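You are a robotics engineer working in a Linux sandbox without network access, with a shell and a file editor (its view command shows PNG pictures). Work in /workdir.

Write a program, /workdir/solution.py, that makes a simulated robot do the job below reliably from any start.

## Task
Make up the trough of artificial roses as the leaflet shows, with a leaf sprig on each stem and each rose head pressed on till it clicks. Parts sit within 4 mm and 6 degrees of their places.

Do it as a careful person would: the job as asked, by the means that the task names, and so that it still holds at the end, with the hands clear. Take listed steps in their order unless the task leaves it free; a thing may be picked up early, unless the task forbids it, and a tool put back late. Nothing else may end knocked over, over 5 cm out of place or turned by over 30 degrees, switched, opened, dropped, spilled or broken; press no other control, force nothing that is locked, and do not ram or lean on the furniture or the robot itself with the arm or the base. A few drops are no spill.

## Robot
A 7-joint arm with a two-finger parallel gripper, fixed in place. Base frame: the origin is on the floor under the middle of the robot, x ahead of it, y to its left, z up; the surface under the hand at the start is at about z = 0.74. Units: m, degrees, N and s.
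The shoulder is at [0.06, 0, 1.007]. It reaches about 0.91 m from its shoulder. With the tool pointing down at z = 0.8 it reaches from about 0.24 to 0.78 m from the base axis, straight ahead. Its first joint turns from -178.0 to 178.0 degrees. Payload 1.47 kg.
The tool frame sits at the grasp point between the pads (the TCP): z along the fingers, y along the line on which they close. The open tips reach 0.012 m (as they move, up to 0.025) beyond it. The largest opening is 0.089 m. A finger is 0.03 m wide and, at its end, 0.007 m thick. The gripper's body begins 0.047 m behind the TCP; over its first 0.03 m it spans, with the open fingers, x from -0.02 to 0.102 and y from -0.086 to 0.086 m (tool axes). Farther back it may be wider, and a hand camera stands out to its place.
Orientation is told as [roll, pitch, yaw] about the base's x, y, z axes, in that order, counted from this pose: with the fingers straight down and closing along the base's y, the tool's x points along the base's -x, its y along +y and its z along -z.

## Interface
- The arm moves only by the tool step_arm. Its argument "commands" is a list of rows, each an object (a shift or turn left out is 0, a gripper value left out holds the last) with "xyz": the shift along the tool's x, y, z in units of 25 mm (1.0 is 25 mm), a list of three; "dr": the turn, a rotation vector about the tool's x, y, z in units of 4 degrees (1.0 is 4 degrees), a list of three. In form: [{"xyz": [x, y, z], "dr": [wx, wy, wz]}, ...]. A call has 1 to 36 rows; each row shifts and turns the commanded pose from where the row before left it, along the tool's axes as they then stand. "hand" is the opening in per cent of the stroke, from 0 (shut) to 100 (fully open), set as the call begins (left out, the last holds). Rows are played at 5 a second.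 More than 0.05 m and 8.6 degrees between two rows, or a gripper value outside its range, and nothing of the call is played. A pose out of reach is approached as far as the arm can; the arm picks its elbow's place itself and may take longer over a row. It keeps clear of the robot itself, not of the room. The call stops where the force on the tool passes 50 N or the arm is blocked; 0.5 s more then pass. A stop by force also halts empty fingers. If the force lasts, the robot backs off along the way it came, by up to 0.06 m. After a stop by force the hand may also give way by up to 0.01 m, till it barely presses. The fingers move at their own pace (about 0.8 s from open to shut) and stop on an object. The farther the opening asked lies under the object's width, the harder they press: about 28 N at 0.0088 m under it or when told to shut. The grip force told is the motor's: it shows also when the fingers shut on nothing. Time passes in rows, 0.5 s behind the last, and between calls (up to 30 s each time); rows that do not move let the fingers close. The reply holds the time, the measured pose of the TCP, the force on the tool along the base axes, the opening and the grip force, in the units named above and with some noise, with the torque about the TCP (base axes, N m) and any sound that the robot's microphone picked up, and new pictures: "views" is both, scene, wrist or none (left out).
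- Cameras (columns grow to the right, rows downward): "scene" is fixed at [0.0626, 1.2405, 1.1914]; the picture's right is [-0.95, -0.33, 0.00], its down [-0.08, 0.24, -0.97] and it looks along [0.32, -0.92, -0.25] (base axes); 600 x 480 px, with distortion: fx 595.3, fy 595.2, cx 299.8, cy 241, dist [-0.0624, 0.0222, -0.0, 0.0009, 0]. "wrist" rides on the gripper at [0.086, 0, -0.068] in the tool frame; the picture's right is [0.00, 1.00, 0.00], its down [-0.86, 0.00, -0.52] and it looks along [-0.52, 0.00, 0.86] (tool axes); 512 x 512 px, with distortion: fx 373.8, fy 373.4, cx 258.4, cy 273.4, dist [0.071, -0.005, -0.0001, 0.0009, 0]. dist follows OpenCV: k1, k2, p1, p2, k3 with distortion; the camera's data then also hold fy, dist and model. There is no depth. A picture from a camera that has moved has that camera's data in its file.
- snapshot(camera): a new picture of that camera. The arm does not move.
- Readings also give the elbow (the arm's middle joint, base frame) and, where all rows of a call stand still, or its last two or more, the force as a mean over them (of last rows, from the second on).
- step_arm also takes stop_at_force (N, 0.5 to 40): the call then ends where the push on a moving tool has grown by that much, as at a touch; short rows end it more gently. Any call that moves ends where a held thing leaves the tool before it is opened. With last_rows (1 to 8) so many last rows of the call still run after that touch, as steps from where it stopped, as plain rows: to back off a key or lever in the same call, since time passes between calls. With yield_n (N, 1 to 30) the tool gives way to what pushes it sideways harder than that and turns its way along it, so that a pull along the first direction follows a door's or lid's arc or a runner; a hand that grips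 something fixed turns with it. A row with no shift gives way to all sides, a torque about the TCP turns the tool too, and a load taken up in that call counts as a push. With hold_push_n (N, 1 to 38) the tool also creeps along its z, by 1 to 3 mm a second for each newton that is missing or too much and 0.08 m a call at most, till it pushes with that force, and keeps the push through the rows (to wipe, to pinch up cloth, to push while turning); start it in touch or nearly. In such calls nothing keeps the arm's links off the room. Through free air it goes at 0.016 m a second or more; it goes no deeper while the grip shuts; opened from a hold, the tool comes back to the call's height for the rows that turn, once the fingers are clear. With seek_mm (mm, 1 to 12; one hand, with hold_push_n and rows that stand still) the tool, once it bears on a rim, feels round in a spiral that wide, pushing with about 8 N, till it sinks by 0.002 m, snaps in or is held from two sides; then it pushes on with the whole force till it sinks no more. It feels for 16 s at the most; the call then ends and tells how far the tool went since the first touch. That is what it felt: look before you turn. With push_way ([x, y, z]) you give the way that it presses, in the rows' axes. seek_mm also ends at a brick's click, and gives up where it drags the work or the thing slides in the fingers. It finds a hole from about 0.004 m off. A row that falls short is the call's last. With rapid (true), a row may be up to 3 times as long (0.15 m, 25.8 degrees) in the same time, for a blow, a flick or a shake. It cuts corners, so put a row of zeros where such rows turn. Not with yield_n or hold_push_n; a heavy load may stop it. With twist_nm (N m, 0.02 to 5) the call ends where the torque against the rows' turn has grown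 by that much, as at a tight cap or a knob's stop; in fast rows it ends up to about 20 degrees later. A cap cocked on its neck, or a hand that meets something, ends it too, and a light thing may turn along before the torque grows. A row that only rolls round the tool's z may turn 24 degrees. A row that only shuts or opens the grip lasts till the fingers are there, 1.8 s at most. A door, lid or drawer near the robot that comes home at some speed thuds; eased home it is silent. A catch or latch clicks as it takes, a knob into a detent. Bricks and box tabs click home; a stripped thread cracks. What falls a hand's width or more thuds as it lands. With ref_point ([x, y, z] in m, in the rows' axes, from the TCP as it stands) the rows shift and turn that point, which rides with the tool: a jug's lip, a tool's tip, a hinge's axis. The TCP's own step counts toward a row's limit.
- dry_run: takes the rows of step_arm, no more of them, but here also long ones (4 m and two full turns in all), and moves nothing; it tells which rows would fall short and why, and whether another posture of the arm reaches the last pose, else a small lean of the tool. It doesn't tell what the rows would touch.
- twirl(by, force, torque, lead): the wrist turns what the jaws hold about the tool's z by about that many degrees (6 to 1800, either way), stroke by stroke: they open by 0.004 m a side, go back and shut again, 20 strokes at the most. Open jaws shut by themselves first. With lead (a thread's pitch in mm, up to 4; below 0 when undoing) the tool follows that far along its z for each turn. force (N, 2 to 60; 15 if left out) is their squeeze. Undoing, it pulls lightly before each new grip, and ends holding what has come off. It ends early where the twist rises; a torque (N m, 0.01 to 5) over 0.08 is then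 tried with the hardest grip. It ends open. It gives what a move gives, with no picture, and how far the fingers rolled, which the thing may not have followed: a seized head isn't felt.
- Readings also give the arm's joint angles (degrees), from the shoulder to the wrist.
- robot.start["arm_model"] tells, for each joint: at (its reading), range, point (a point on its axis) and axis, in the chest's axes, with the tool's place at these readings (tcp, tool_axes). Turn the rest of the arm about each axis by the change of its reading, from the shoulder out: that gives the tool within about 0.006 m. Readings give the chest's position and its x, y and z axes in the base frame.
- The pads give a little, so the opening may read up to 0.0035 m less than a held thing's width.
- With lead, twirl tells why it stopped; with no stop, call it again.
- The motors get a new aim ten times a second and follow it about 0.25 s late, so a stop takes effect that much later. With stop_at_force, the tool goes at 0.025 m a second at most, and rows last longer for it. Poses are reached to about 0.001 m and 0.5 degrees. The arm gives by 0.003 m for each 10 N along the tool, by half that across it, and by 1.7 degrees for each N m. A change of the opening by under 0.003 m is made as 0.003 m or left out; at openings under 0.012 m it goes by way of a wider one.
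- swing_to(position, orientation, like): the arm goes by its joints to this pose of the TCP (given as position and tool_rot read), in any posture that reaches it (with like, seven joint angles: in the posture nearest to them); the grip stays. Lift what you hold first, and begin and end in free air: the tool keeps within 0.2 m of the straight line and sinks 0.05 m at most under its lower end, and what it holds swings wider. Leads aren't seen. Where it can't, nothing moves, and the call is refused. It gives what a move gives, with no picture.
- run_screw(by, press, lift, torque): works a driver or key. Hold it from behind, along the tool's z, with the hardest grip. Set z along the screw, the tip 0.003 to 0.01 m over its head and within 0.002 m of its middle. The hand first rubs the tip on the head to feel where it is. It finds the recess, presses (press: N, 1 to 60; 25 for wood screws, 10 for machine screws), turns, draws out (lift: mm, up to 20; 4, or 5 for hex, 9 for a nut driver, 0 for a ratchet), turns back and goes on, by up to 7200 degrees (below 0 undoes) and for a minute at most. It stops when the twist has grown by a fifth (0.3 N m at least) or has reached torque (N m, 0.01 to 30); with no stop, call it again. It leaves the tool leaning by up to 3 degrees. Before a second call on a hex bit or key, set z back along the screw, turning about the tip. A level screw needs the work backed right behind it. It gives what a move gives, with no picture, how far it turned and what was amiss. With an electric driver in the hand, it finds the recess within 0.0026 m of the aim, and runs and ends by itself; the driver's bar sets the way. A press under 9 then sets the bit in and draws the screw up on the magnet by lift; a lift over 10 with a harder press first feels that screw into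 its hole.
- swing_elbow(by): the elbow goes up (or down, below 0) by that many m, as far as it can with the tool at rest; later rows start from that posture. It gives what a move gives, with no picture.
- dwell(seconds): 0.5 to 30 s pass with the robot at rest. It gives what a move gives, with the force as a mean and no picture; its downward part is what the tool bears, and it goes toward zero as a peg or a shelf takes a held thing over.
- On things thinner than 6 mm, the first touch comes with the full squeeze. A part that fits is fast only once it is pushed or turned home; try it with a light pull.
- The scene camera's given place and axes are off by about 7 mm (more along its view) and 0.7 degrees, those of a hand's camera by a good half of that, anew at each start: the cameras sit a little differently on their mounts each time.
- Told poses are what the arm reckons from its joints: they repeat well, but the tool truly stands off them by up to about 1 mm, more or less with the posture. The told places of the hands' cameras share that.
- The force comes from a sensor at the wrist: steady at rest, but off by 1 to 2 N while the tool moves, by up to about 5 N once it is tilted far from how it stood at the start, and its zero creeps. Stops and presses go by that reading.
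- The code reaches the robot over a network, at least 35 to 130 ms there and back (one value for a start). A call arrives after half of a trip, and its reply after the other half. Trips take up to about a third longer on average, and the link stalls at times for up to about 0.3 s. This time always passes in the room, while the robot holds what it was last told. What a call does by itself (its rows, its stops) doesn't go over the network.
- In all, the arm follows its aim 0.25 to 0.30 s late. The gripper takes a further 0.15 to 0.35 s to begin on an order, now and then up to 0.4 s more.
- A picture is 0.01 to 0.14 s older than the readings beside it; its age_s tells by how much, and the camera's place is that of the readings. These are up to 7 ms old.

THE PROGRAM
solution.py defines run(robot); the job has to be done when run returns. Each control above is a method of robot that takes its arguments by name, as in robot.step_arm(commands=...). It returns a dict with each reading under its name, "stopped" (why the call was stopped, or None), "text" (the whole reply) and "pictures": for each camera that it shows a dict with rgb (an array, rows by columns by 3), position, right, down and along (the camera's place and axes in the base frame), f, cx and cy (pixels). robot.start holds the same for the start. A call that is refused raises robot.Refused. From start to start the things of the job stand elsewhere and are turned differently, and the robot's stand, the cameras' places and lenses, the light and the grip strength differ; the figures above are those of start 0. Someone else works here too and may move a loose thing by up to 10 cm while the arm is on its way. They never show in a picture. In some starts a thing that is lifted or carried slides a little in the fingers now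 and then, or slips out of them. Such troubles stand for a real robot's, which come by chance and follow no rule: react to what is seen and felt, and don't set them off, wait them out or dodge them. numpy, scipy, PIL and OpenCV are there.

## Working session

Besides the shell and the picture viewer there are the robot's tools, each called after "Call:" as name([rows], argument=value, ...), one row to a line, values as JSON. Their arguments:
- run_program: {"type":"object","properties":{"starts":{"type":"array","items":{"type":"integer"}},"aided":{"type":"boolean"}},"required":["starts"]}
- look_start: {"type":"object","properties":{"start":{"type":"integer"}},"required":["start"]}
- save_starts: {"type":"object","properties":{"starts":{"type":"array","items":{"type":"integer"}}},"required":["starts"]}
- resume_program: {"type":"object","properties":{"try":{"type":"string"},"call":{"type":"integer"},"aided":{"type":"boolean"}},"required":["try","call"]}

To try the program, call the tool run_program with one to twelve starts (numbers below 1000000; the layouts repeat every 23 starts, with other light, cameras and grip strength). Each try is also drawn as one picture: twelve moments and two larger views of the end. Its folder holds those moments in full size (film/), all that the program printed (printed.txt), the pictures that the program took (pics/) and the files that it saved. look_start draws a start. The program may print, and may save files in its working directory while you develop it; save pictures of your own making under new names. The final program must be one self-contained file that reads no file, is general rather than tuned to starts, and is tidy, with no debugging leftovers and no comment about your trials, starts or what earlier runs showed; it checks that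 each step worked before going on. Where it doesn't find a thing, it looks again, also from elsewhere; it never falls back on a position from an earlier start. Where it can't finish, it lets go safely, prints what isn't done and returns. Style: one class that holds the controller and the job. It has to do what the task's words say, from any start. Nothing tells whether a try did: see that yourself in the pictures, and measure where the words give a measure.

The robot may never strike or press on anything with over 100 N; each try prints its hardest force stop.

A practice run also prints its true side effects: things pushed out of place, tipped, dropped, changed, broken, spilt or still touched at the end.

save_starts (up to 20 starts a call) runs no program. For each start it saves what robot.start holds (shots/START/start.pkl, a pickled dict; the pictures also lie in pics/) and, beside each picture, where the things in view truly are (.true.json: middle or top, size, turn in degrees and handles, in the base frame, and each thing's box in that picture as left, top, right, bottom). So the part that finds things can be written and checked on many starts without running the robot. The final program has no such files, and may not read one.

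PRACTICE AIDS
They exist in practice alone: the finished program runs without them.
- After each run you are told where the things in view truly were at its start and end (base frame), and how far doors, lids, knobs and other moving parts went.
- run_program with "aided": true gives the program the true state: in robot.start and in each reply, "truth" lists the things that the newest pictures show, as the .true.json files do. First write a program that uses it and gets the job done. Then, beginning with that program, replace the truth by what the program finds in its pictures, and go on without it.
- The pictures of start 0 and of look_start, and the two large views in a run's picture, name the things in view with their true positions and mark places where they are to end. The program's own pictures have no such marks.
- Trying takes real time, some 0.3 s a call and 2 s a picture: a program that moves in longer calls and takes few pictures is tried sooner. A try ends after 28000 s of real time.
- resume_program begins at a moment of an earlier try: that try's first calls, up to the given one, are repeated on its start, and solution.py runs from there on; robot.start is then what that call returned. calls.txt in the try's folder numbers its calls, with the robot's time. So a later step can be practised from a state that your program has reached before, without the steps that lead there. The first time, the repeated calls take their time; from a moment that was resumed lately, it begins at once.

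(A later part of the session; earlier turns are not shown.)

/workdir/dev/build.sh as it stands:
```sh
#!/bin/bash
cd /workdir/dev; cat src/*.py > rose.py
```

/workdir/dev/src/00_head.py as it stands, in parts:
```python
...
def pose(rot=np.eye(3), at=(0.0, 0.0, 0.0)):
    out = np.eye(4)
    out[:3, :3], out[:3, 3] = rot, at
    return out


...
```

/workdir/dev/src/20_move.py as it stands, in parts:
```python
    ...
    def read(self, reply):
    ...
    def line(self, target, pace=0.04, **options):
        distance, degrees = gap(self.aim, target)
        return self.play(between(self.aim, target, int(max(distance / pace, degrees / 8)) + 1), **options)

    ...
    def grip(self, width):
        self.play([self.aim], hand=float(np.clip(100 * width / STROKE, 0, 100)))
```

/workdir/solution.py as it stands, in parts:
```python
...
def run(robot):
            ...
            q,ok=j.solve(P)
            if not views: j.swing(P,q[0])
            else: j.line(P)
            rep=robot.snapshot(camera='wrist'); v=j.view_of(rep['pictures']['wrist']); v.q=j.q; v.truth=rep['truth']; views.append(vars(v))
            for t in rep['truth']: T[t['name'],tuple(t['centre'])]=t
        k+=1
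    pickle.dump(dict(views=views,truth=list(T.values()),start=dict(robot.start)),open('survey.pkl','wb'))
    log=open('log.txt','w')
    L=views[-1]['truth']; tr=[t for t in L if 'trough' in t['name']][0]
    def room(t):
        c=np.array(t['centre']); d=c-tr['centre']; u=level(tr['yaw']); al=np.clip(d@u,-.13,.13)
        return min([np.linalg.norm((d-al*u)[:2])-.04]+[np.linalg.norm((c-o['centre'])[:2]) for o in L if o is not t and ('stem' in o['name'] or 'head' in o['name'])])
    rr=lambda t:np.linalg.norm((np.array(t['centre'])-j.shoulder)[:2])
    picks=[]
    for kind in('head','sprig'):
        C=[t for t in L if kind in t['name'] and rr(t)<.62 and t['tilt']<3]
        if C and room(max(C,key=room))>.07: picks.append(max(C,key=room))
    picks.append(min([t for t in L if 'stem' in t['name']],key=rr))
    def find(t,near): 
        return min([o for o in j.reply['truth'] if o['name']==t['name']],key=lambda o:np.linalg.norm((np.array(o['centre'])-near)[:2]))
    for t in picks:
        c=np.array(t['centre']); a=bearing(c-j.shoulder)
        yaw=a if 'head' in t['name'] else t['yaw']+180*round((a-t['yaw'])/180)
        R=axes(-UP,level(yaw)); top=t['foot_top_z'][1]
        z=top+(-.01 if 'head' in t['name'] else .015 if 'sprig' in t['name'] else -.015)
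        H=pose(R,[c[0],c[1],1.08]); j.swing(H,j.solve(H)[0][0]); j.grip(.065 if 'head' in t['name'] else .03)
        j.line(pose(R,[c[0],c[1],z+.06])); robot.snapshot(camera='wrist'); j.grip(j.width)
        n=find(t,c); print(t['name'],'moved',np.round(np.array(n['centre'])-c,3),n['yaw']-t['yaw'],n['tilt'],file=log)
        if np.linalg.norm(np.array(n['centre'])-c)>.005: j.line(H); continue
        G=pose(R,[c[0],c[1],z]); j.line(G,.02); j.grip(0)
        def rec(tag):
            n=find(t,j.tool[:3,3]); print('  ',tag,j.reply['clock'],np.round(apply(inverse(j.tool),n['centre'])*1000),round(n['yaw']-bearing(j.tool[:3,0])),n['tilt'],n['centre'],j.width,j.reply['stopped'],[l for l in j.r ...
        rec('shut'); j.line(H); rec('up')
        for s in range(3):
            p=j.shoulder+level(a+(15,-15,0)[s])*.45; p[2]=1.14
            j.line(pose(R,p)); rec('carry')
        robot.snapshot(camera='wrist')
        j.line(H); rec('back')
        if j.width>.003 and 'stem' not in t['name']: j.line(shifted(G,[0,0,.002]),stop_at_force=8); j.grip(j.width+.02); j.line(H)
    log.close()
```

Call:
run_program(starts=[0,2,3,4,5,6,7,8,9,10,11,12], aided=true)

```text
start 0: the program ran to its end; ended at 125 s after 88 calls; force stops 0; side effects: rose stem4 is still touched; picture: runs/009_start0/film.png
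truly, at the start (base frame, m): white flower trough middle [0.558, 0.047, 0.777], turned -88.0 degrees; short stem middle [0.479, 0.288, 0.814], turned -87.0 degrees; leaf sprig middle [0.473, -0.054, 0.75], turned -87.0 degrees; medium stem middle [0.54, 0.291, 0.826], turned -87.0 degrees; leaf sprig middle [0.383, -0.044, 0.75], turned -45.0 degrees; long stem middle [0.66, 0.298, 0.839], turned -87.0 degrees; leaf sprig middle [0.361, -0.127, 0.75], turned 16.0 degrees; medium stem middle [0.599, 0.294, 0.826], turned -87.0 degrees; leaf sprig middle [0.395, -0.253, 0.75], turned -142.0 degrees; short stem middle [0.418, 0.285, 0.813], turned -87.0 degrees; white rose head middle [0.379, 0.088, 0.762], turned 45.0 degrees; pink rose head middle [0.344, 0.17, 0.762], turned -109.0 degrees; purple rose head middle [0.699, 0.395, 0.762], turned -5.0 degrees; pink rose head middle [0.473, 0.166, 0.762], turned -176.0 degrees; white rose head middle [0.335, 0.394, 0.762], turned 80.0 degrees; leaf peg board middle [0.484, -0.193, 0.752], turned -85.0 degrees
truly, at the end (base frame, m): white flower trough middle [0.558, 0.047, 0.777], turned -88.0 degrees; short stem middle [0.477, 0.288, 0.813], turned -87.0 degrees; leaf sprig middle [0.473, -0.054, 0.75], turned -87.0 degrees; medium stem middle [0.539, 0.29, 0.826], turned -87.0 degrees; leaf sprig middle [0.383, -0.044, 0.75], turned -45.0 degrees; long stem middle [0.66, 0.297, 0.839], turned -87.0 degrees; leaf sprig middle [0.361, -0.127, 0.75], turned 16.0 degrees; medium stem middle [0.599, 0.294, 0.826], turned -87.0 degrees; leaf sprig middle [0.394, -0.254, 0.75], turned -142.0 degrees; short stem middle [0.418, 0.286, 1.029], turned -87.0 degrees; leaf sprig middle [0.662, 0.028, 0.75], turned 151.0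 degrees; white rose head middle [0.379, 0.088, 0.762], turned 45.0 degrees; pink rose head middle [0.344, 0.17, 0.762], turned -109.0 degrees; purple rose head middle [0.699, 0.395, 0.762], turned -5.0 degrees; pink rose head middle [0.473, 0.166, 0.762], turned -176.0 degrees; white rose head middle [0.333, 0.393, 0.762], turned 79.0 degrees

start 2: the program ran to its end; ended at 84 s after 72 calls; force stops 0; side effects: rose stem4 is still touched; picture: runs/009_start2/film.png
truly, at the start (base frame, m): white flower trough middle [0.546, 0.351, 0.777], turned -57.0 degrees; short stem middle [0.298, 0.416, 0.814], turned -45.0 degrees; leaf sprig middle [0.43, 0.191, 0.75], turned -44.0 degrees; medium stem middle [0.34, 0.459, 0.826], turned -45.0 degrees; leaf sprig middle [0.61, 0.07, 0.764], turned -51.0 degrees; long stem middle [0.426, 0.544, 0.839], turned -45.0 degrees; leaf sprig middle [0.699, 0.077, 0.752], turned -86.0 degrees; medium stem middle [0.383, 0.501, 0.826], turned -45.0 degrees; leaf sprig middle [0.541, 0.078, 0.754], turned -55.0 degrees; short stem middle [0.253, 0.373, 0.813], turned -45.0 degrees; leaf sprig middle [0.572, -0.026, 0.75], turned -108.0 degrees; white rose head middle [0.313, 0.337, 0.762], turned -11.0 degrees; pink rose head middle [0.171, 0.411, 0.776], turned -3.0 degrees; purple rose head middle [0.212, 0.454, 0.776], turned 37.0 degrees; pink rose head middle [0.387, 0.654, 0.762], turned 156.0 degrees; white rose head middle [0.44, 0.663, 0.762], turned 41.0 degrees
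truly, at the end (base frame, m): white flower trough middle [0.546, 0.351, 0.777], turned -57.0 degrees; short stem middle [0.295, 0.415, 0.813], turned -45.0 degrees; leaf sprig middle [0.43, 0.191, 0.75], turned -44.0 degrees; medium stem middle [0.338, 0.458, 0.826], turned -45.0 degrees; leaf sprig middle [0.61, 0.07, 0.764], turned -51.0 degrees; long stem middle [0.426, 0.543, 0.839], turned -45.0 degrees; leaf sprig middle [0.699, 0.077, 0.752], turned -86.0 degrees; medium stem middle [0.379, 0.498, 0.826], turned -45.0 degrees; leaf sprig middle [0.541, 0.078, 0.754], turned -55.0 degrees; short stem middle [0.253, 0.373, 1.028], turned -45.0 degrees; leaf sprig middle [0.572, -0.026, 0.75], turned -108.0 degrees; white rose head middle [0.313, 0.337, 0.762], turned -11.0 degrees; pink rose head middle [0.171, 0.411, 0.776], turned -3.0 degrees; purple rose head middle [0.212, 0.454, 0.776], turned 37.0 degrees; pink rose head middle [0.387, 0.654, 0.762], turned 156.0 degrees; white rose head middle [0.44, 0.663, 0.762], turned 41.0 degrees

start 3: the program ran to its end; ended at 92 s after 72 calls; force stops 0; side effects: rose stem4 is still touched; picture: runs/009_start3/film.png
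truly, at the start (base frame, m): white flower trough middle [0.5, 0.182, 0.777], turned 150.0 degrees; short stem middle [0.372, 0.35, 0.814], turned -44.0 degrees; leaf sprig middle [0.625, 0.001, 0.754], turned 27.0 degrees; medium stem middle [0.414, 0.393, 0.826], turned -44.0 degrees; leaf sprig middle [0.821, 0.008, 0.75], turned -2.0 degrees; long stem middle [0.497, 0.48, 0.839], turned -44.0 degrees; leaf sprig middle [0.751, 0.145, 0.763], turned 124.0 degrees; medium stem middle [0.455, 0.437, 0.826], turned -44.0 degrees; leaf sprig middle [0.728, 0.287, 0.75], turned 145.0 degrees; short stem middle [0.329, 0.306, 0.813], turned -44.0 degrees; leaf sprig middle [0.643, 0.22, 0.75], turned 136.0 degrees; white rose head middle [0.574, 0.283, 0.762], turned 106.0 degrees; pink rose head middle [0.202, 0.346, 0.762], turned 175.0 degrees; purple rose head middle [0.414, 0.501, 0.776], turned 62.0 degrees; pink rose head middle [0.621, 0.383, 0.762], turned -11.0 degrees; white rose head middle [0.493, 0.585, 0.762], turned -3.0 degrees
truly, at the end (base frame, m): white flower trough middle [0.5, 0.182, 0.777], turned 150.0 degrees; short stem middle [0.37, 0.349, 0.813], turned -44.0 degrees; leaf sprig middle [0.625, 0.001, 0.754], turned 27.0 degrees; medium stem middle [0.414, 0.393, 0.826], turned -44.0 degrees; leaf sprig middle [0.821, 0.008, 0.75], turned -2.0 degrees; long stem middle [0.497, 0.48, 0.839], turned -44.0 degrees; leaf sprig middle [0.751, 0.145, 0.763], turned 124.0 degrees; medium stem middle [0.453, 0.436, 0.826], turned -44.0 degrees; leaf sprig middle [0.728, 0.287, 0.75], turned 145.0 degrees; short stem middle [0.329, 0.306, 1.027], turned -44.0 degrees; leaf sprig middle [0.643, 0.22, 0.75], turned 136.0 degrees; white rose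 head middle [0.574, 0.283, 0.762], turned 106.0 degrees; pink rose head middle [0.201, 0.346, 0.762], turned 175.0 degrees; purple rose head middle [0.41, 0.501, 0.776], turned 60.0 degrees; pink rose head middle [0.621, 0.383, 0.762], turned -11.0 degrees; white rose head middle [0.493, 0.585, 0.762], turned -3.0 degrees

start 4: the program ran to its end; ended at 128 s after 88 calls; force stops 0; side effects: rose stem4 is still touched; picture: runs/009_start4/film.png
truly, at the start (base frame, m): white flower trough middle [0.565, 0.137, 0.777], turned -89.0 degrees; short stem middle [0.535, 0.379, 0.814], turned -99.0 degrees; leaf sprig middle [0.376, -0.065, 0.75], turned 16.0 degrees; medium stem middle [0.595, 0.369, 0.826], turned -99.0 degrees; leaf sprig middle [0.453, -0.031, 0.752], turned -77.0 degrees; long stem middle [0.713, 0.349, 0.839], turned -99.0 degrees; leaf sprig middle [0.655, 0.004, 0.75], turned 115.0 degrees; medium stem middle [0.654, 0.359, 0.826], turned -99.0 degrees; leaf sprig middle [0.643, -0.097, 0.764], turned -32.0 degrees; short stem middle [0.475, 0.39, 0.813], turned -99.0 degrees; leaf sprig middle [0.442, 0.102, 0.75], turned 94.0 degrees; white rose head middle [0.723, 0.46, 0.762], turned 122.0 degrees; pink rose head middle [0.359, 0.509, 0.762], turned 55.0 degrees; purple rose head middle [0.505, 0.476, 0.776], turned -163.0 degrees; pink rose head middle [0.67, 0.209, 0.762], turned 148.0 degrees; white rose head middle [0.38, 0.2, 0.762], turned -59.0 degrees
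truly, at the end (base frame, m): white flower trough middle [0.565, 0.137, 0.777], turned -89.0 degrees; short stem middle [0.535, 0.379, 0.814], turned -99.0 degrees; leaf sprig middle [0.374, -0.066, 0.75], turned 18.0 degrees; medium stem middle [0.595, 0.369, 0.826], turned -99.0 degrees; leaf sprig middle [0.453, -0.031, 0.751], turned -76.0 degrees; long stem middle [0.713, 0.349, 0.839], turned -99.0 degrees; leaf sprig middle [0.655, 0.004, 0.75], turned 115.0 degrees; medium stem middle [0.654, 0.359, 0.826], turned -99.0 degrees; leaf sprig middle [0.644, -0.097, 0.764], turned -32.0 degrees; short stem middle [0.475, 0.39, 1.026], turned -100.0 degrees; leaf sprig middle [0.442, 0.102, 0.75], turned 94.0 degrees; white rose head middle [0.723, 0.46, 0.762], turned 122.0 degrees; pink rose head middle [0.356, 0.509, 0.762], turned 53.0 degrees; purple rose head middle [0.501, 0.478, 0.776], turned -163.0 degrees; pink rose head middle [0.67, 0.209, 0.762], turned 148.0 degrees; white rose head middle [0.38, 0.2, 0.762], turned -59.0 degrees

start 5: the program ran to its end; ended at 116 s after 88 calls; force stops 0; side effects: rose stem4 is still touched; picture: runs/009_start5/film.png
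truly, at the start (base frame, m): white flower trough middle [0.33, 0.408, 0.777], turned -45.0 degrees; short stem middle [0.145, 0.527, 0.814], turned -43.0 degrees; leaf sprig middle [0.269, 0.313, 0.75], turned 116.0 degrees; medium stem middle [0.186, 0.571, 0.826], turned -43.0 degrees; leaf sprig middle [0.36, 0.206, 0.75], turned 12.0 degrees; long stem middle [0.269, 0.658, 0.839], turned -43.0 degrees; leaf sprig middle [0.506, 0.327, 0.753], turned -42.0 degrees; medium stem middle [0.227, 0.615, 0.826], turned -43.0 degrees; leaf sprig middle [0.444, 0.501, 0.75], turned -50.0 degrees; short stem middle [0.102, 0.482, 0.813], turned -43.0 degrees; leaf sprig middle [0.378, 0.093, 0.75], turned 113.0 degrees; white rose head middle [0.347, 0.609, 0.762], turned -134.0 degrees; pink rose head middle [0.133, 0.417, 0.762], turned -153.0 degrees; purple rose head middle [0.054, 0.566, 0.776], turned -115.0 degrees; pink rose head middle [0.181, 0.734, 0.762], turned -127.0 degrees; white rose head middle [0.12, 0.632, 0.776], turned 112.0 degrees
truly, at the end (base frame, m): white flower trough middle [0.33, 0.408, 0.777], turned -45.0 degrees; short stem middle [0.143, 0.526, 0.813], turned -43.0 degrees; leaf sprig middle [0.269, 0.313, 0.75], turned 116.0 degrees; medium stem middle [0.187, 0.57, 0.826], turned -43.0 degrees; leaf sprig middle [0.36, 0.206, 0.75], turned 12.0 degrees; long stem middle [0.269, 0.658, 0.839], turned -43.0 degrees; leaf sprig middle [0.506, 0.327, 0.753], turned -42.0 degrees; medium stem middle [0.225, 0.614, 0.826], turned -43.0 degrees; leaf sprig middle [0.444, 0.501, 0.75], turned -50.0 degrees; short stem middle [0.102, 0.482, 1.028], turned -43.0 degrees; leaf sprig middle [0.378, 0.093, 0.75], turned 113.0 degrees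; white rose head middle [0.347, 0.609, 0.762], turned -134.0 degrees; pink rose head middle [0.133, 0.417, 0.762], turned -153.0 degrees; purple rose head middle [0.055, 0.566, 0.776], turned -115.0 degrees; pink rose head middle [0.181, 0.734, 0.762], turned -127.0 degrees; white rose head middle [0.12, 0.632, 0.776], turned 112.0 degrees

start 6: the program ran to its end; ended at 132 s after 88 calls; force stops 0; side effects: rose stem4 is still touched; picture: runs/009_start6/film.png
truly, at the start (base frame, m): white flower trough middle [0.271, 0.379, 0.777], turned 96.0 degrees; short stem middle [0.162, 0.57, 0.814], turned -45.0 degrees; leaf sprig middle [0.363, 0.087, 0.751], turned -80.0 degrees; medium stem middle [0.205, 0.613, 0.826], turned -45.0 degrees; leaf sprig middle [0.521, 0.153, 0.75], turned 32.0 degrees; long stem middle [0.291, 0.697, 0.839], turned -45.0 degrees; leaf sprig middle [0.505, 0.433, 0.75], turned 155.0 degrees; medium stem middle [0.248, 0.655, 0.826], turned -45.0 degrees; leaf sprig middle [0.524, 0.276, 0.764], turned 165.0 degrees; short stem middle [0.117, 0.528, 0.813], turned -45.0 degrees; leaf sprig middle [0.569, 0.347, 0.75], turned 143.0 degrees; white rose head middle [0.2, 0.718, 0.776], turned -43.0 degrees; pink rose head middle [0.013, 0.572, 0.762], turned -62.0 degrees; purple rose head middle [0.119, 0.63, 0.776], turned 37.0 degrees; pink rose head middle [0.27, 0.801, 0.756], turned -50.0 degrees; white rose head middle [0.16, 0.674, 0.776], turned 117.0 degrees
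truly, at the end (base frame, m): white flower trough middle [0.271, 0.379, 0.777], turned 96.0 degrees; short stem middle [0.16, 0.57, 0.813], turned -45.0 degrees; leaf sprig middle [0.364, 0.09, 0.75], turned -81.0 degrees; medium stem middle [0.205, 0.612, 0.826], turned -45.0 degrees; leaf sprig middle [0.521, 0.153, 0.75], turned 32.0 degrees; long stem middle [0.291, 0.696, 0.839], turned -45.0 degrees; leaf sprig middle [0.505, 0.433, 0.75], turned 155.0 degrees; medium stem middle [0.248, 0.654, 0.826], turned -45.0 degrees; leaf sprig middle [0.527, 0.281, 0.764], turned 166.0 degrees; short stem middle [0.117, 0.528, 1.028], turned -46.0 degrees; leaf sprig middle [0.569, 0.348, 0.75], turned 143.0 degrees; white rose head middle [0.2, 0.718, 0.776], turned -43.0 degrees; pink rose head middle [0.013, 0.571, 0.762], turned -63.0 degrees; purple rose head middle [0.118, 0.63, 0.776], turned 37.0 degrees; pink rose head middle [0.27, 0.801, 0.756], turned -50.0 degrees; white rose head middle [0.159, 0.674, 0.776], turned 117.0 degrees

start 7: the program ran to its end; ended at 126 s after 88 calls; force stops 0; side effects: rose stem4 is still touched; picture: runs/009_start7/film.png
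truly, at the start (base frame, m): white flower trough middle [0.351, 0.449, 0.777], turned -45.0 degrees; short stem middle [0.174, 0.577, 0.814], turned -44.0 degrees; leaf sprig middle [0.379, 0.197, 0.75], turned -131.0 degrees; medium stem middle [0.216, 0.62, 0.826], turned -44.0 degrees; leaf sprig middle [0.628, 0.213, 0.75], turned 113.0 degrees; long stem middle [0.299, 0.706, 0.839], turned -44.0 degrees; leaf sprig middle [0.325, 0.247, 0.75], turned 44.0 degrees; medium stem middle [0.257, 0.663, 0.826], turned -44.0 degrees; leaf sprig middle [0.6, 0.348, 0.764], turned 158.0 degrees; short stem middle [0.13, 0.533, 0.813], turned -44.0 degrees; leaf sprig middle [0.426, 0.568, 0.75], turned -120.0 degrees; white rose head middle [0.24, 0.361, 0.762], turned 8.0 degrees; pink rose head middle [0.147, 0.455, 0.762], turned -137.0 degrees; purple rose head middle [0.108, 0.609, 0.776], turned 37.0 degrees; pink rose head middle [0.296, 0.795, 0.762], turned 150.0 degrees; white rose head middle [0.148, 0.653, 0.776], turned 117.0 degrees
truly, at the end (base frame, m): white flower trough middle [0.351, 0.449, 0.777], turned -45.0 degrees; short stem middle [0.172, 0.576, 0.813], turned -44.0 degrees; leaf sprig middle [0.379, 0.197, 0.75], turned -131.0 degrees; medium stem middle [0.216, 0.62, 0.826], turned -44.0 degrees; leaf sprig middle [0.628, 0.213, 0.75], turned 113.0 degrees; long stem middle [0.3, 0.706, 0.839], turned -44.0 degrees; leaf sprig middle [0.325, 0.247, 0.75], turned 44.0 degrees; medium stem middle [0.257, 0.663, 0.826], turned -44.0 degrees; leaf sprig middle [0.6, 0.348, 0.764], turned 158.0 degrees; short stem middle [0.13, 0.533, 1.027], turned -44.0 degrees; leaf sprig middle [0.426, 0.568, 0.75], turned -120.0 degrees; white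 rose head middle [0.24, 0.361, 0.762], turned 9.0 degrees; pink rose head middle [0.147, 0.455, 0.762], turned -137.0 degrees; purple rose head middle [0.108, 0.609, 0.776], turned 37.0 degrees; pink rose head middle [0.296, 0.795, 0.762], turned 150.0 degrees; white rose head middle [0.148, 0.653, 0.776], turned 117.0 degrees

start 8: the program ran to its end; ended at 109 s after 85 calls; force stops 0; side effects: rose stem4 is still touched; picture: runs/009_start8/film.png
truly, at the start (base frame, m): white flower trough middle [0.295, 0.332, 0.777], turned -38.0 degrees; short stem middle [0.191, 0.522, 0.814], turned -45.0 degrees; leaf sprig middle [0.437, 0.376, 0.75], turned -83.0 degrees; medium stem middle [0.234, 0.565, 0.826], turned -45.0 degrees; leaf sprig middle [0.504, 0.462, 0.75], turned -102.0 degrees; long stem middle [0.32, 0.65, 0.839], turned -45.0 degrees; leaf sprig middle [0.495, 0.273, 0.751], turned 149.0 degrees; medium stem middle [0.277, 0.607, 0.826], turned -45.0 degrees; leaf sprig middle [0.566, 0.353, 0.75], turned 57.0 degrees; short stem middle [0.147, 0.479, 0.813], turned -45.0 degrees; leaf sprig middle [0.677, 0.33, 0.75], turned 53.0 degrees; white rose head middle [0.395, 0.495, 0.762], turned 96.0 degrees; pink rose head middle [0.036, 0.478, 0.762], turned -68.0 degrees; purple rose head middle [0.36, 0.602, 0.762], turned -154.0 degrees; pink rose head middle [0.315, 0.539, 0.762], turned -131.0 degrees; white rose head middle [0.443, 0.555, 0.762], turned 121.0 degrees
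truly, at the end (base frame, m): white flower trough middle [0.295, 0.332, 0.777], turned -38.0 degrees; short stem middle [0.189, 0.521, 0.813], turned -45.0 degrees; leaf sprig middle [0.437, 0.376, 0.75], turned -83.0 degrees; medium stem middle [0.232, 0.564, 0.826], turned -45.0 degrees; leaf sprig middle [0.504, 0.462, 0.75], turned -102.0 degrees; long stem middle [0.32, 0.649, 0.839], turned -45.0 degrees; leaf sprig middle [0.495, 0.273, 0.751], turned 149.0 degrees; medium stem middle [0.274, 0.606, 0.826], turned -45.0 degrees; leaf sprig middle [0.634, 0.417, 0.75], turned 62.0 degrees; short stem middle [0.147, 0.48, 1.028], turned -23.0 degrees; leaf sprig middle [0.677, 0.33, 0.75], turned 53.0 degrees; white rose head middle [0.395, 0.495, 0.762], turned 96.0 degrees; pink rose head middle [0.036, 0.476, 0.762], turned -69.0 degrees; purple rose head middle [0.36, 0.602, 0.762], turned -154.0 degrees; pink rose head middle [0.315, 0.539, 0.762], turned -131.0 degrees; white rose head middle [0.443, 0.555, 0.762], turned 121.0 degrees

start 9: the program ran to its end; ended at 125 s after 88 calls; force stops 0; side effects: rose stem4 on the floor; picture: runs/009_start9/film.png
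truly, at the start (base frame, m): white flower trough middle [0.467, 0.464, 0.777], turned -24.0 degrees; short stem middle [0.231, 0.53, 0.814], turned -39.0 degrees; leaf sprig middle [0.405, 0.179, 0.75], turned 87.0 degrees; medium stem middle [0.27, 0.577, 0.826], turned -39.0 degrees; leaf sprig middle [0.542, 0.128, 0.75], turned 83.0 degrees; long stem middle [0.346, 0.669, 0.839], turned -39.0 degrees; leaf sprig middle [0.653, 0.199, 0.75], turned -58.0 degrees; medium stem middle [0.308, 0.623, 0.826], turned -39.0 degrees; leaf sprig middle [0.298, 0.354, 0.75], turned -26.0 degrees; short stem middle [0.191, 0.483, 0.813], turned -39.0 degrees; leaf sprig middle [0.392, 0.301, 0.75], turned -121.0 degrees; white rose head middle [0.236, 0.433, 0.762], turned 31.0 degrees; pink rose head middle [0.042, 0.485, 0.762], turned -82.0 degrees; purple rose head middle [0.216, 0.663, 0.776], turned -157.0 degrees; pink rose head middle [0.308, 0.785, 0.762], turned -144.0 degrees; white rose head middle [0.115, 0.427, 0.762], turned 48.0 degrees
truly, at the end (base frame, m): white flower trough middle [0.467, 0.464, 0.777], turned -24.0 degrees; short stem middle [0.229, 0.529, 0.813], turned -39.0 degrees; leaf sprig middle [0.405, 0.179, 0.75], turned 87.0 degrees; medium stem middle [0.27, 0.577, 0.826], turned -39.0 degrees; leaf sprig middle [0.543, 0.129, 0.75], turned 83.0 degrees; long stem middle [0.347, 0.669, 0.839], turned -39.0 degrees; leaf sprig middle [0.653, 0.199, 0.75], turned -58.0 degrees; medium stem middle [0.308, 0.622, 0.826], turned -39.0 degrees; leaf sprig middle [0.298, 0.354, 0.75], turned -26.0 degrees; short stem middle [-0.23, 0.342, 0.005], turned -71.0 degrees; leaf sprig middle [0.392, 0.301, 0.75], turned -121.0 degrees;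 white rose head middle [0.236, 0.433, 0.762], turned 31.0 degrees; pink rose head middle [0.042, 0.483, 0.762], turned -72.0 degrees; purple rose head middle [0.213, 0.662, 0.776], turned -158.0 degrees; pink rose head middle [0.308, 0.785, 0.762], turned -144.0 degrees; white rose head middle [0.115, 0.427, 0.762], turned 48.0 degrees

start 10: the program ran to its end; ended at 122 s after 88 calls; force stops 0; side effects: rose stem4 is still touched; picture: runs/009_start10/film.png
truly, at the start (base frame, m): white flower trough middle [0.428, 0.491, 0.777], turned -48.0 degrees; short stem middle [0.191, 0.593, 0.814], turned -45.0 degrees; leaf sprig middle [0.457, 0.193, 0.75], turned 147.0 degrees; medium stem middle [0.234, 0.636, 0.826], turned -45.0 degrees; leaf sprig middle [0.544, 0.187, 0.75], turned 140.0 degrees; long stem middle [0.32, 0.72, 0.839], turned -45.0 degrees; leaf sprig middle [0.385, 0.371, 0.75], turned 100.0 degrees; medium stem middle [0.277, 0.678, 0.826], turned -45.0 degrees; leaf sprig middle [0.272, 0.397, 0.75], turned -155.0 degrees; short stem middle [0.147, 0.55, 0.813], turned -45.0 degrees; leaf sprig middle [0.636, 0.445, 0.75], turned -153.0 degrees; white rose head middle [0.309, 0.808, 0.762], turned 3.0 degrees; pink rose head middle [0.027, 0.577, 0.762], turned -97.0 degrees; purple rose head middle [0.14, 0.654, 0.776], turned 35.0 degrees; pink rose head middle [0.443, 0.654, 0.762], turned 42.0 degrees; white rose head middle [0.18, 0.495, 0.762], turned 73.0 degrees
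truly, at the end (base frame, m): white flower trough middle [0.428, 0.491, 0.777], turned -48.0 degrees; short stem middle [0.192, 0.593, 0.814], turned -45.0 degrees; leaf sprig middle [0.457, 0.193, 0.75], turned 148.0 degrees; medium stem middle [0.234, 0.635, 0.826], turned -45.0 degrees; leaf sprig middle [0.544, 0.187, 0.75], turned 140.0 degrees; long stem middle [0.319, 0.72, 0.839], turned -45.0 degrees; leaf sprig middle [0.385, 0.371, 0.75], turned 100.0 degrees; medium stem middle [0.277, 0.678, 0.826], turned -45.0 degrees; leaf sprig middle [0.272, 0.397, 0.75], turned -155.0 degrees; short stem middle [0.146, 0.55, 1.027], turned -45.0 degrees; leaf sprig middle [0.636, 0.445, 0.75], turned -153.0 degrees; white rose head middle [0.309, 0.808, 0.762], turned 3.0 degrees; pink rose head middle [0.027, 0.577, 0.762], turned -99.0 degrees; purple rose head middle [0.14, 0.654, 0.776], turned 35.0 degrees; pink rose head middle [0.443, 0.654, 0.762], turned 42.0 degrees; white rose head middle [0.18, 0.495, 0.762], turned 73.0 degrees

start 11: the program ran to its end; ended at 116 s after 88 calls; force stops 0; side effects: rose stem4 is still touched; picture: runs/009_start11/film.png
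truly, at the start (base frame, m): white flower trough middle [0.433, 0.377, 0.777], turned -45.0 degrees; short stem middle [0.227, 0.487, 0.814], turned -45.0 degrees; leaf sprig middle [0.407, 0.151, 0.75], turned 92.0 degrees; medium stem middle [0.27, 0.529, 0.826], turned -45.0 degrees; leaf sprig middle [0.608, 0.121, 0.751], turned 144.0 degrees; long stem middle [0.355, 0.614, 0.839], turned -45.0 degrees; leaf sprig middle [0.496, 0.187, 0.751], turned 143.0 degrees; medium stem middle [0.312, 0.572, 0.826], turned -45.0 degrees; leaf sprig middle [0.645, 0.263, 0.764], turned -46.0 degrees; short stem middle [0.182, 0.444, 0.813], turned -45.0 degrees; leaf sprig middle [0.368, 0.286, 0.75], turned -79.0 degrees; white rose head middle [0.38, 0.704, 0.762], turned -1.0 degrees; pink rose head middle [0.231, 0.305, 0.762], turned -95.0 degrees; purple rose head middle [0.226, 0.409, 0.762], turned 44.0 degrees; pink rose head middle [0.489, 0.545, 0.762], turned 111.0 degrees; white rose head middle [0.2, 0.591, 0.776], turned 117.0 degrees
truly, at the end (base frame, m): white flower trough middle [0.433, 0.377, 0.777], turned -45.0 degrees; short stem middle [0.225, 0.486, 0.813], turned -45.0 degrees; leaf sprig middle [0.406, 0.15, 0.75], turned 92.0 degrees; medium stem middle [0.269, 0.527, 0.826], turned -45.0 degrees; leaf sprig middle [0.608, 0.121, 0.751], turned 144.0 degrees; long stem middle [0.355, 0.614, 0.838], turned -45.0 degrees; leaf sprig middle [0.496, 0.187, 0.751], turned 143.0 degrees; medium stem middle [0.312, 0.571, 0.826], turned -45.0 degrees; leaf sprig middle [0.645, 0.263, 0.764], turned -46.0 degrees; short stem middle [0.181, 0.444, 1.029], turned -45.0 degrees; leaf sprig middle [0.368, 0.286, 0.75], turned -79.0 degrees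; white rose head middle [0.38, 0.704, 0.762], turned -1.0 degrees; pink rose head middle [0.232, 0.305, 0.762], turned -97.0 degrees; purple rose head middle [0.226, 0.409, 0.762], turned 44.0 degrees; pink rose head middle [0.489, 0.545, 0.762], turned 111.0 degrees; white rose head middle [0.2, 0.591, 0.776], turned 117.0 degrees

start 12: the program ran to its end; ended at 126 s after 88 calls; force stops 0; side effects: rose stem4 is still touched; picture: runs/009_start12/film.png
truly, at the start (base frame, m): white flower trough middle [0.274, 0.508, 0.777], turned -45.0 degrees; short stem middle [0.131, 0.657, 0.814], turned -46.0 degrees; leaf sprig middle [0.254, 0.364, 0.75], turned 108.0 degrees; medium stem middle [0.175, 0.698, 0.826], turned -46.0 degrees; leaf sprig middle [0.353, 0.213, 0.751], turned 38.0 degrees; long stem middle [0.262, 0.781, 0.839], turned -46.0 degrees; leaf sprig middle [0.107, 0.366, 0.75], turned -63.0 degrees; medium stem middle [0.218, 0.739, 0.826], turned -46.0 degrees; leaf sprig middle [0.485, 0.3, 0.754], turned 125.0 degrees; short stem middle [0.086, 0.615, 0.813], turned -46.0 degrees; leaf sprig middle [0.418, 0.508, 0.75], turned 44.0 degrees; white rose head middle [0.262, 0.687, 0.762], turned -141.0 degrees; pink rose head middle [0.079, 0.461, 0.762], turned -176.0 degrees; purple rose head middle [0.148, 0.424, 0.762], turned -109.0 degrees; pink rose head middle [0.104, 0.786, 0.762], turned -138.0 degrees; white rose head middle [-0.016, 0.676, 0.776], turned 169.0 degrees
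truly, at the end (base frame, m): white flower trough middle [0.274, 0.508, 0.777], turned -45.0 degrees; short stem middle [0.13, 0.656, 0.813], turned -46.0 degrees; leaf sprig middle [0.254, 0.364, 0.75], turned 109.0 degrees; medium stem middle [0.175, 0.698, 0.826], turned -46.0 degrees; leaf sprig middle [0.353, 0.213, 0.751], turned 38.0 degrees; long stem middle [0.263, 0.781, 0.839], turned -46.0 degrees; leaf sprig middle [0.107, 0.366, 0.75], turned -63.0 degrees; medium stem middle [0.219, 0.739, 0.826], turned -46.0 degrees; short stem middle [0.088, 0.616, 1.027], turned -46.0 degrees; leaf sprig middle [0.418, 0.508, 0.75], turned 44.0 degrees; white rose head middle [0.262, 0.687, 0.762], turned -141.0 degrees; pink rose head middle [0.08, 0.46, 0.762], turned -174.0 degrees; purple rose head middle [0.148, 0.424, 0.762], turned -109.0 degrees; pink rose head middle [0.104, 0.786, 0.762], turned -138.0 degrees; white rose head middle [-0.016, 0.676, 0.776], turned 169.0 degrees; rose peg board middle [0.054, 0.702, 0.752], turned -53.0 degrees
```

```bash
cd /workdir
for s in 8 9; do echo == $s; cut -c1-200 runs/009_start$s/log.txt; done; for s in 0 2 3 4 5 6 7 10 11 12; do echo == $s; grep -E "moved|shut|back" runs/009_start$s/log.txt | awk '/moved/{printf "\n%s %s:",$1,$2; next}{match($0,/\[[^]]*\] -?[0-9]+ [0-9]+/); printf " %s",substr($0,RSTART,RLENGTH)}'; done
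```

```text
== 8
pink rose head moved [0. 0. 0.] 0.0 0
   shut 43.3 [-3.  0. 16.] -162 1 [0.037, 0.477, 0.762] 0.0416 None []
   up 45.6 [-2. -0. 16.] -162 1 [0.036, 0.476, 1.065] 0.0416 None []
   carry 47.0 [-2. -0. 15.] -162 1 [-0.078, 0.426, 1.125] 0.0416 None []
   carry 49.7 [-2. -1. 15.] -162 1 [0.154, 0.438, 1.125] 0.0416 None []
   carry 51.6 [-3. -0. 16.] -162 1 [0.038, 0.447, 1.125] 0.0416 None []
   back 52.9 [-2. -0. 16.] -162 1 [0.037, 0.476, 1.065] 0.0416 None []
leaf sprig moved [0. 0. 0.] 0.0 0
   shut 81.1 [91. 22. 25.] 5 0 [0.634, 0.417, 0.75] 0.0 None []
   up 83.5 [ 91.  23. 330.] 5 0 [0.634, 0.417, 0.75] 0.0 None []
   carry 85.4 [ 74.  56. 390.] -140 0 [0.437, 0.376, 0.75] 0.0 None []
   carry 87.2 [106. -55. 389.] 92 10 [0.495, 0.273, 0.751] 0.0 None []
   carry 89.2 [ 49.  47. 389.] 92 10 [0.495, 0.273, 0.751] 0.0 None []
   back 91.7 [ 91.  23. 331.] 5 0 [0.634, 0.417, 0.75] 0.0 None []
short stem moved [0. 0. 0.] 0.0 0
   shut 101.2 [ 0.  0. 53.] -180 0 [0.147, 0.479, 0.813] 0.006 None []
   up 103.1 [ 1.  0. 53.] -180 0 [0.147, 0.479, 1.027] 0.006 None []
   carry 104.5 [-0.  0. 53.] -180 0 [0.023, 0.448, 1.087] 0.006 None []
   carry 106.3 [ 1. -0. 53.] -180 0 [0.252, 0.407, 1.087] 0.006 None []
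   carry 107.5 [ 0.  0. 52.] -158 0 [0.14, 0.443, 1.088] 0.006 None []
   back 108.6 [ 0.  1. 53.] -158 0 [0.147, 0.48, 1.028] 0.006 None []
== 9
pink rose head moved [0. 0. 0.] 0.0 0
   shut 49.7 [-1. -0. 15.] -173 1 [0.043, 0.485, 0.762] 0.042 None []
   up 52.1 [-1.  0. 15.] -173 1 [0.043, 0.483, 1.066] 0.042 None []
   carry 53.6 [-2. -0. 14.] -173 1 [-0.072, 0.428, 1.126] 0.042 None []
   carry 55.4 [-2.  0. 15.] -173 1 [0.161, 0.436, 1.125] 0.042 None []
   carry 56.6 [-1. -0. 15.] -173 1 [0.043, 0.448, 1.126] 0.042 None []
   back 57.8 [-1. -0. 15.] -173 1 [0.042, 0.484, 1.066] 0.042 None []
leaf sprig moved [0. 0. 0.] 0.0 0
   shut 84.9 [ 1.  1. 25.] 0 0 [0.543, 0.128, 0.75] 0.0139 None []
   up 87.3 [ 1.  0. 25.] 0 0 [0.542, 0.129, 1.055] 0.0139 None []
   carry 88.8 [ 0.  0. 25.] 0 0 [0.45, 0.224, 1.115] 0.0139 None []
   carry 90.6 [ 1.  1. 25.] 0 0 [0.511, 0.0, 1.115] 0.0139 None []
   carry 91.8 [ 1. -0. 25.] 0 0 [0.495, 0.117, 1.115] 0.0139 None []
   back 93.0 [ 1.  1. 25.] 0 0 [0.543, 0.129, 1.056] 0.0139 None []
short stem moved [0. 0. 0.] 0.0 0
   shut 117.7 [-0.  1. 52.] -180 0 [0.192, 0.483, 0.814] 0.006 None []
   up 119.5 [-0.  1. 52.] -181 0 [0.191, 0.483, 1.027] 0.006 None []
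   carry 121.1 [-80. 167. 327.] -180 0 [0.229, 0.529, 0.813] 0.0 stopped in row 4: the held thing left the tool; the commanded pose is now the measured one ['heard: thud, thud']
   carry 122.9 [132.  74. 327.] -180 0 [0.229, 0.529, 0.813] 0.0 None ['heard: thud, thud']
   carry 124.2 [ 21. 106. 327.] -180 0 [0.229, 0.529, 0.813] 0.0 None []
   back 125.3 [ -1.  59. 268.] -180 0 [0.229, 0.529, 0.813] 0.0 None []
== 0

white rose: [-2. -0. 16.] 24 1 [-2. -0. 15.] 24 1
leaf sprig: [-0.  0. 25.] -180 1 [-1.  1. 25.] -180 1
short stem: [ 0.  1. 52.] -180 0 [ 1. -0. 52.] -180 0== 2

leaf sprig: [ 0.  0. 25.] -180 1 [ 0. -0. 25.] -180 1
short stem: [ 0.  0. 52.] -180 0 [ 1. -0. 52.] -180 0== 3

pink rose: [-1. -0. 16.] 107 1 [-1. -1. 16.] 107 1
short stem: [ 0.  0. 52.] -180 0 [ 0.  0. 53.] -180 0== 4

pink rose: [-2. -1. 15.] -7 2 [-1. -1. 16.] -7 2
leaf sprig: [-1. -0. 29.] 2 1 [-1.  0. 28.] 2 1
short stem: [ 0.  0. 53.] -180 0 [ 1. -0. 53.] -181 0== 5

purple rose: [-0.  0. 12.] -206 1 [ 1.  0. 12.] -206 1
leaf sprig: [ 0. -0. 25.] 180 0 [ 1.  0. 25.] 180 0
short stem: [ 0.  0. 52.] -180 0 [-1.  0. 53.] -180 0== 6

pink rose: [-1. -1. 14.] -157 0 [ 0. -1. 14.] -157 0
leaf sprig: [-1. -1. 29.] 180 1 [-1. -1. 28.] 180 1
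short stem: [ 0. -0. 52.] -180 0 [ 1. -0. 52.] -181 0== 7

white rose: [-0. -0. 12.] -55 0 [-1. -0. 12.] -55 0
leaf sprig: [ 0. -0. 25.] 180 0 [ 1. -0. 26.] 180 0
short stem: [ 0. -0. 52.] -180 0 [-0.  0. 52.] -180 0== 10

pink rose: [ 0.  0. 13.] -190 0 [ 0.  0. 13.] -190 0
leaf sprig: [-0. -0. 29.] 181 0 [-0.  0. 30.] 181 0
short stem: [-0.  0. 53.] -180 0 [-0.  0. 53.] -180 0== 11

pink rose: [ 0.  0. 13.] -156 0 [ 1. -0. 12.] -157 0
leaf sprig: [ 0. -1. 25.] 0 0 [-1.  0. 25.] 0 0
short stem: [-1. -0. 52.] -180 0 [-0. -1. 52.] -180 0== 12

pink rose: [-1.  0. 13.] -263 0 [-1.  1. 13.] -263 0
leaf sprig: [-1.  1. 25.] 1 0 [-0.  1. 25.] 1 0
short stem: [ 0.  0. 53.] -180 0 [ 0.  1. 53.] -180 0
```

```bash
cd /workdir
python3 - <<'E'
s=open('solution.py').read()
s=s.replace("    picks.append(min([t for t in L if 'stem' in t['name']],key=rr))","    picks=picks*5+[min([t for t in L if 'stem' in t['name']],key=rr)]")
s=s.replace("        c=np.array(t['centre']); a=bearing","        t=find(t,np.array(t['centre']))\n        if t['tilt']>5 or rr(t)>.65: continue\n        c=np.array(t['centre']); a=bearing")
s=s.replace("j.line(pose(R,[c[0],c[1],z+.06])); robot.snapshot(camera='wrist'); j.grip(j.width)","j.line(pose(R,[c[0],c[1],z+.06]))")
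s=s.replace("rec('shut'); j.line(H)","robot.snapshot(camera='wrist'); rec('shut'); j.line(H)")
s=s.replace("for s in range(3):","for s in range(1):").replace("p[2]=1.14","p[2]=1.08").replace("(15,-15,0)[s])*.45","(10,-15,0)[s])*.5")
s=s.replace("    L=views[-1]['truth'];","    j.grip(.089); L=views[-1]['truth'];")
open('solution.py','w').write(s)
E
```

```text
(no output)
```

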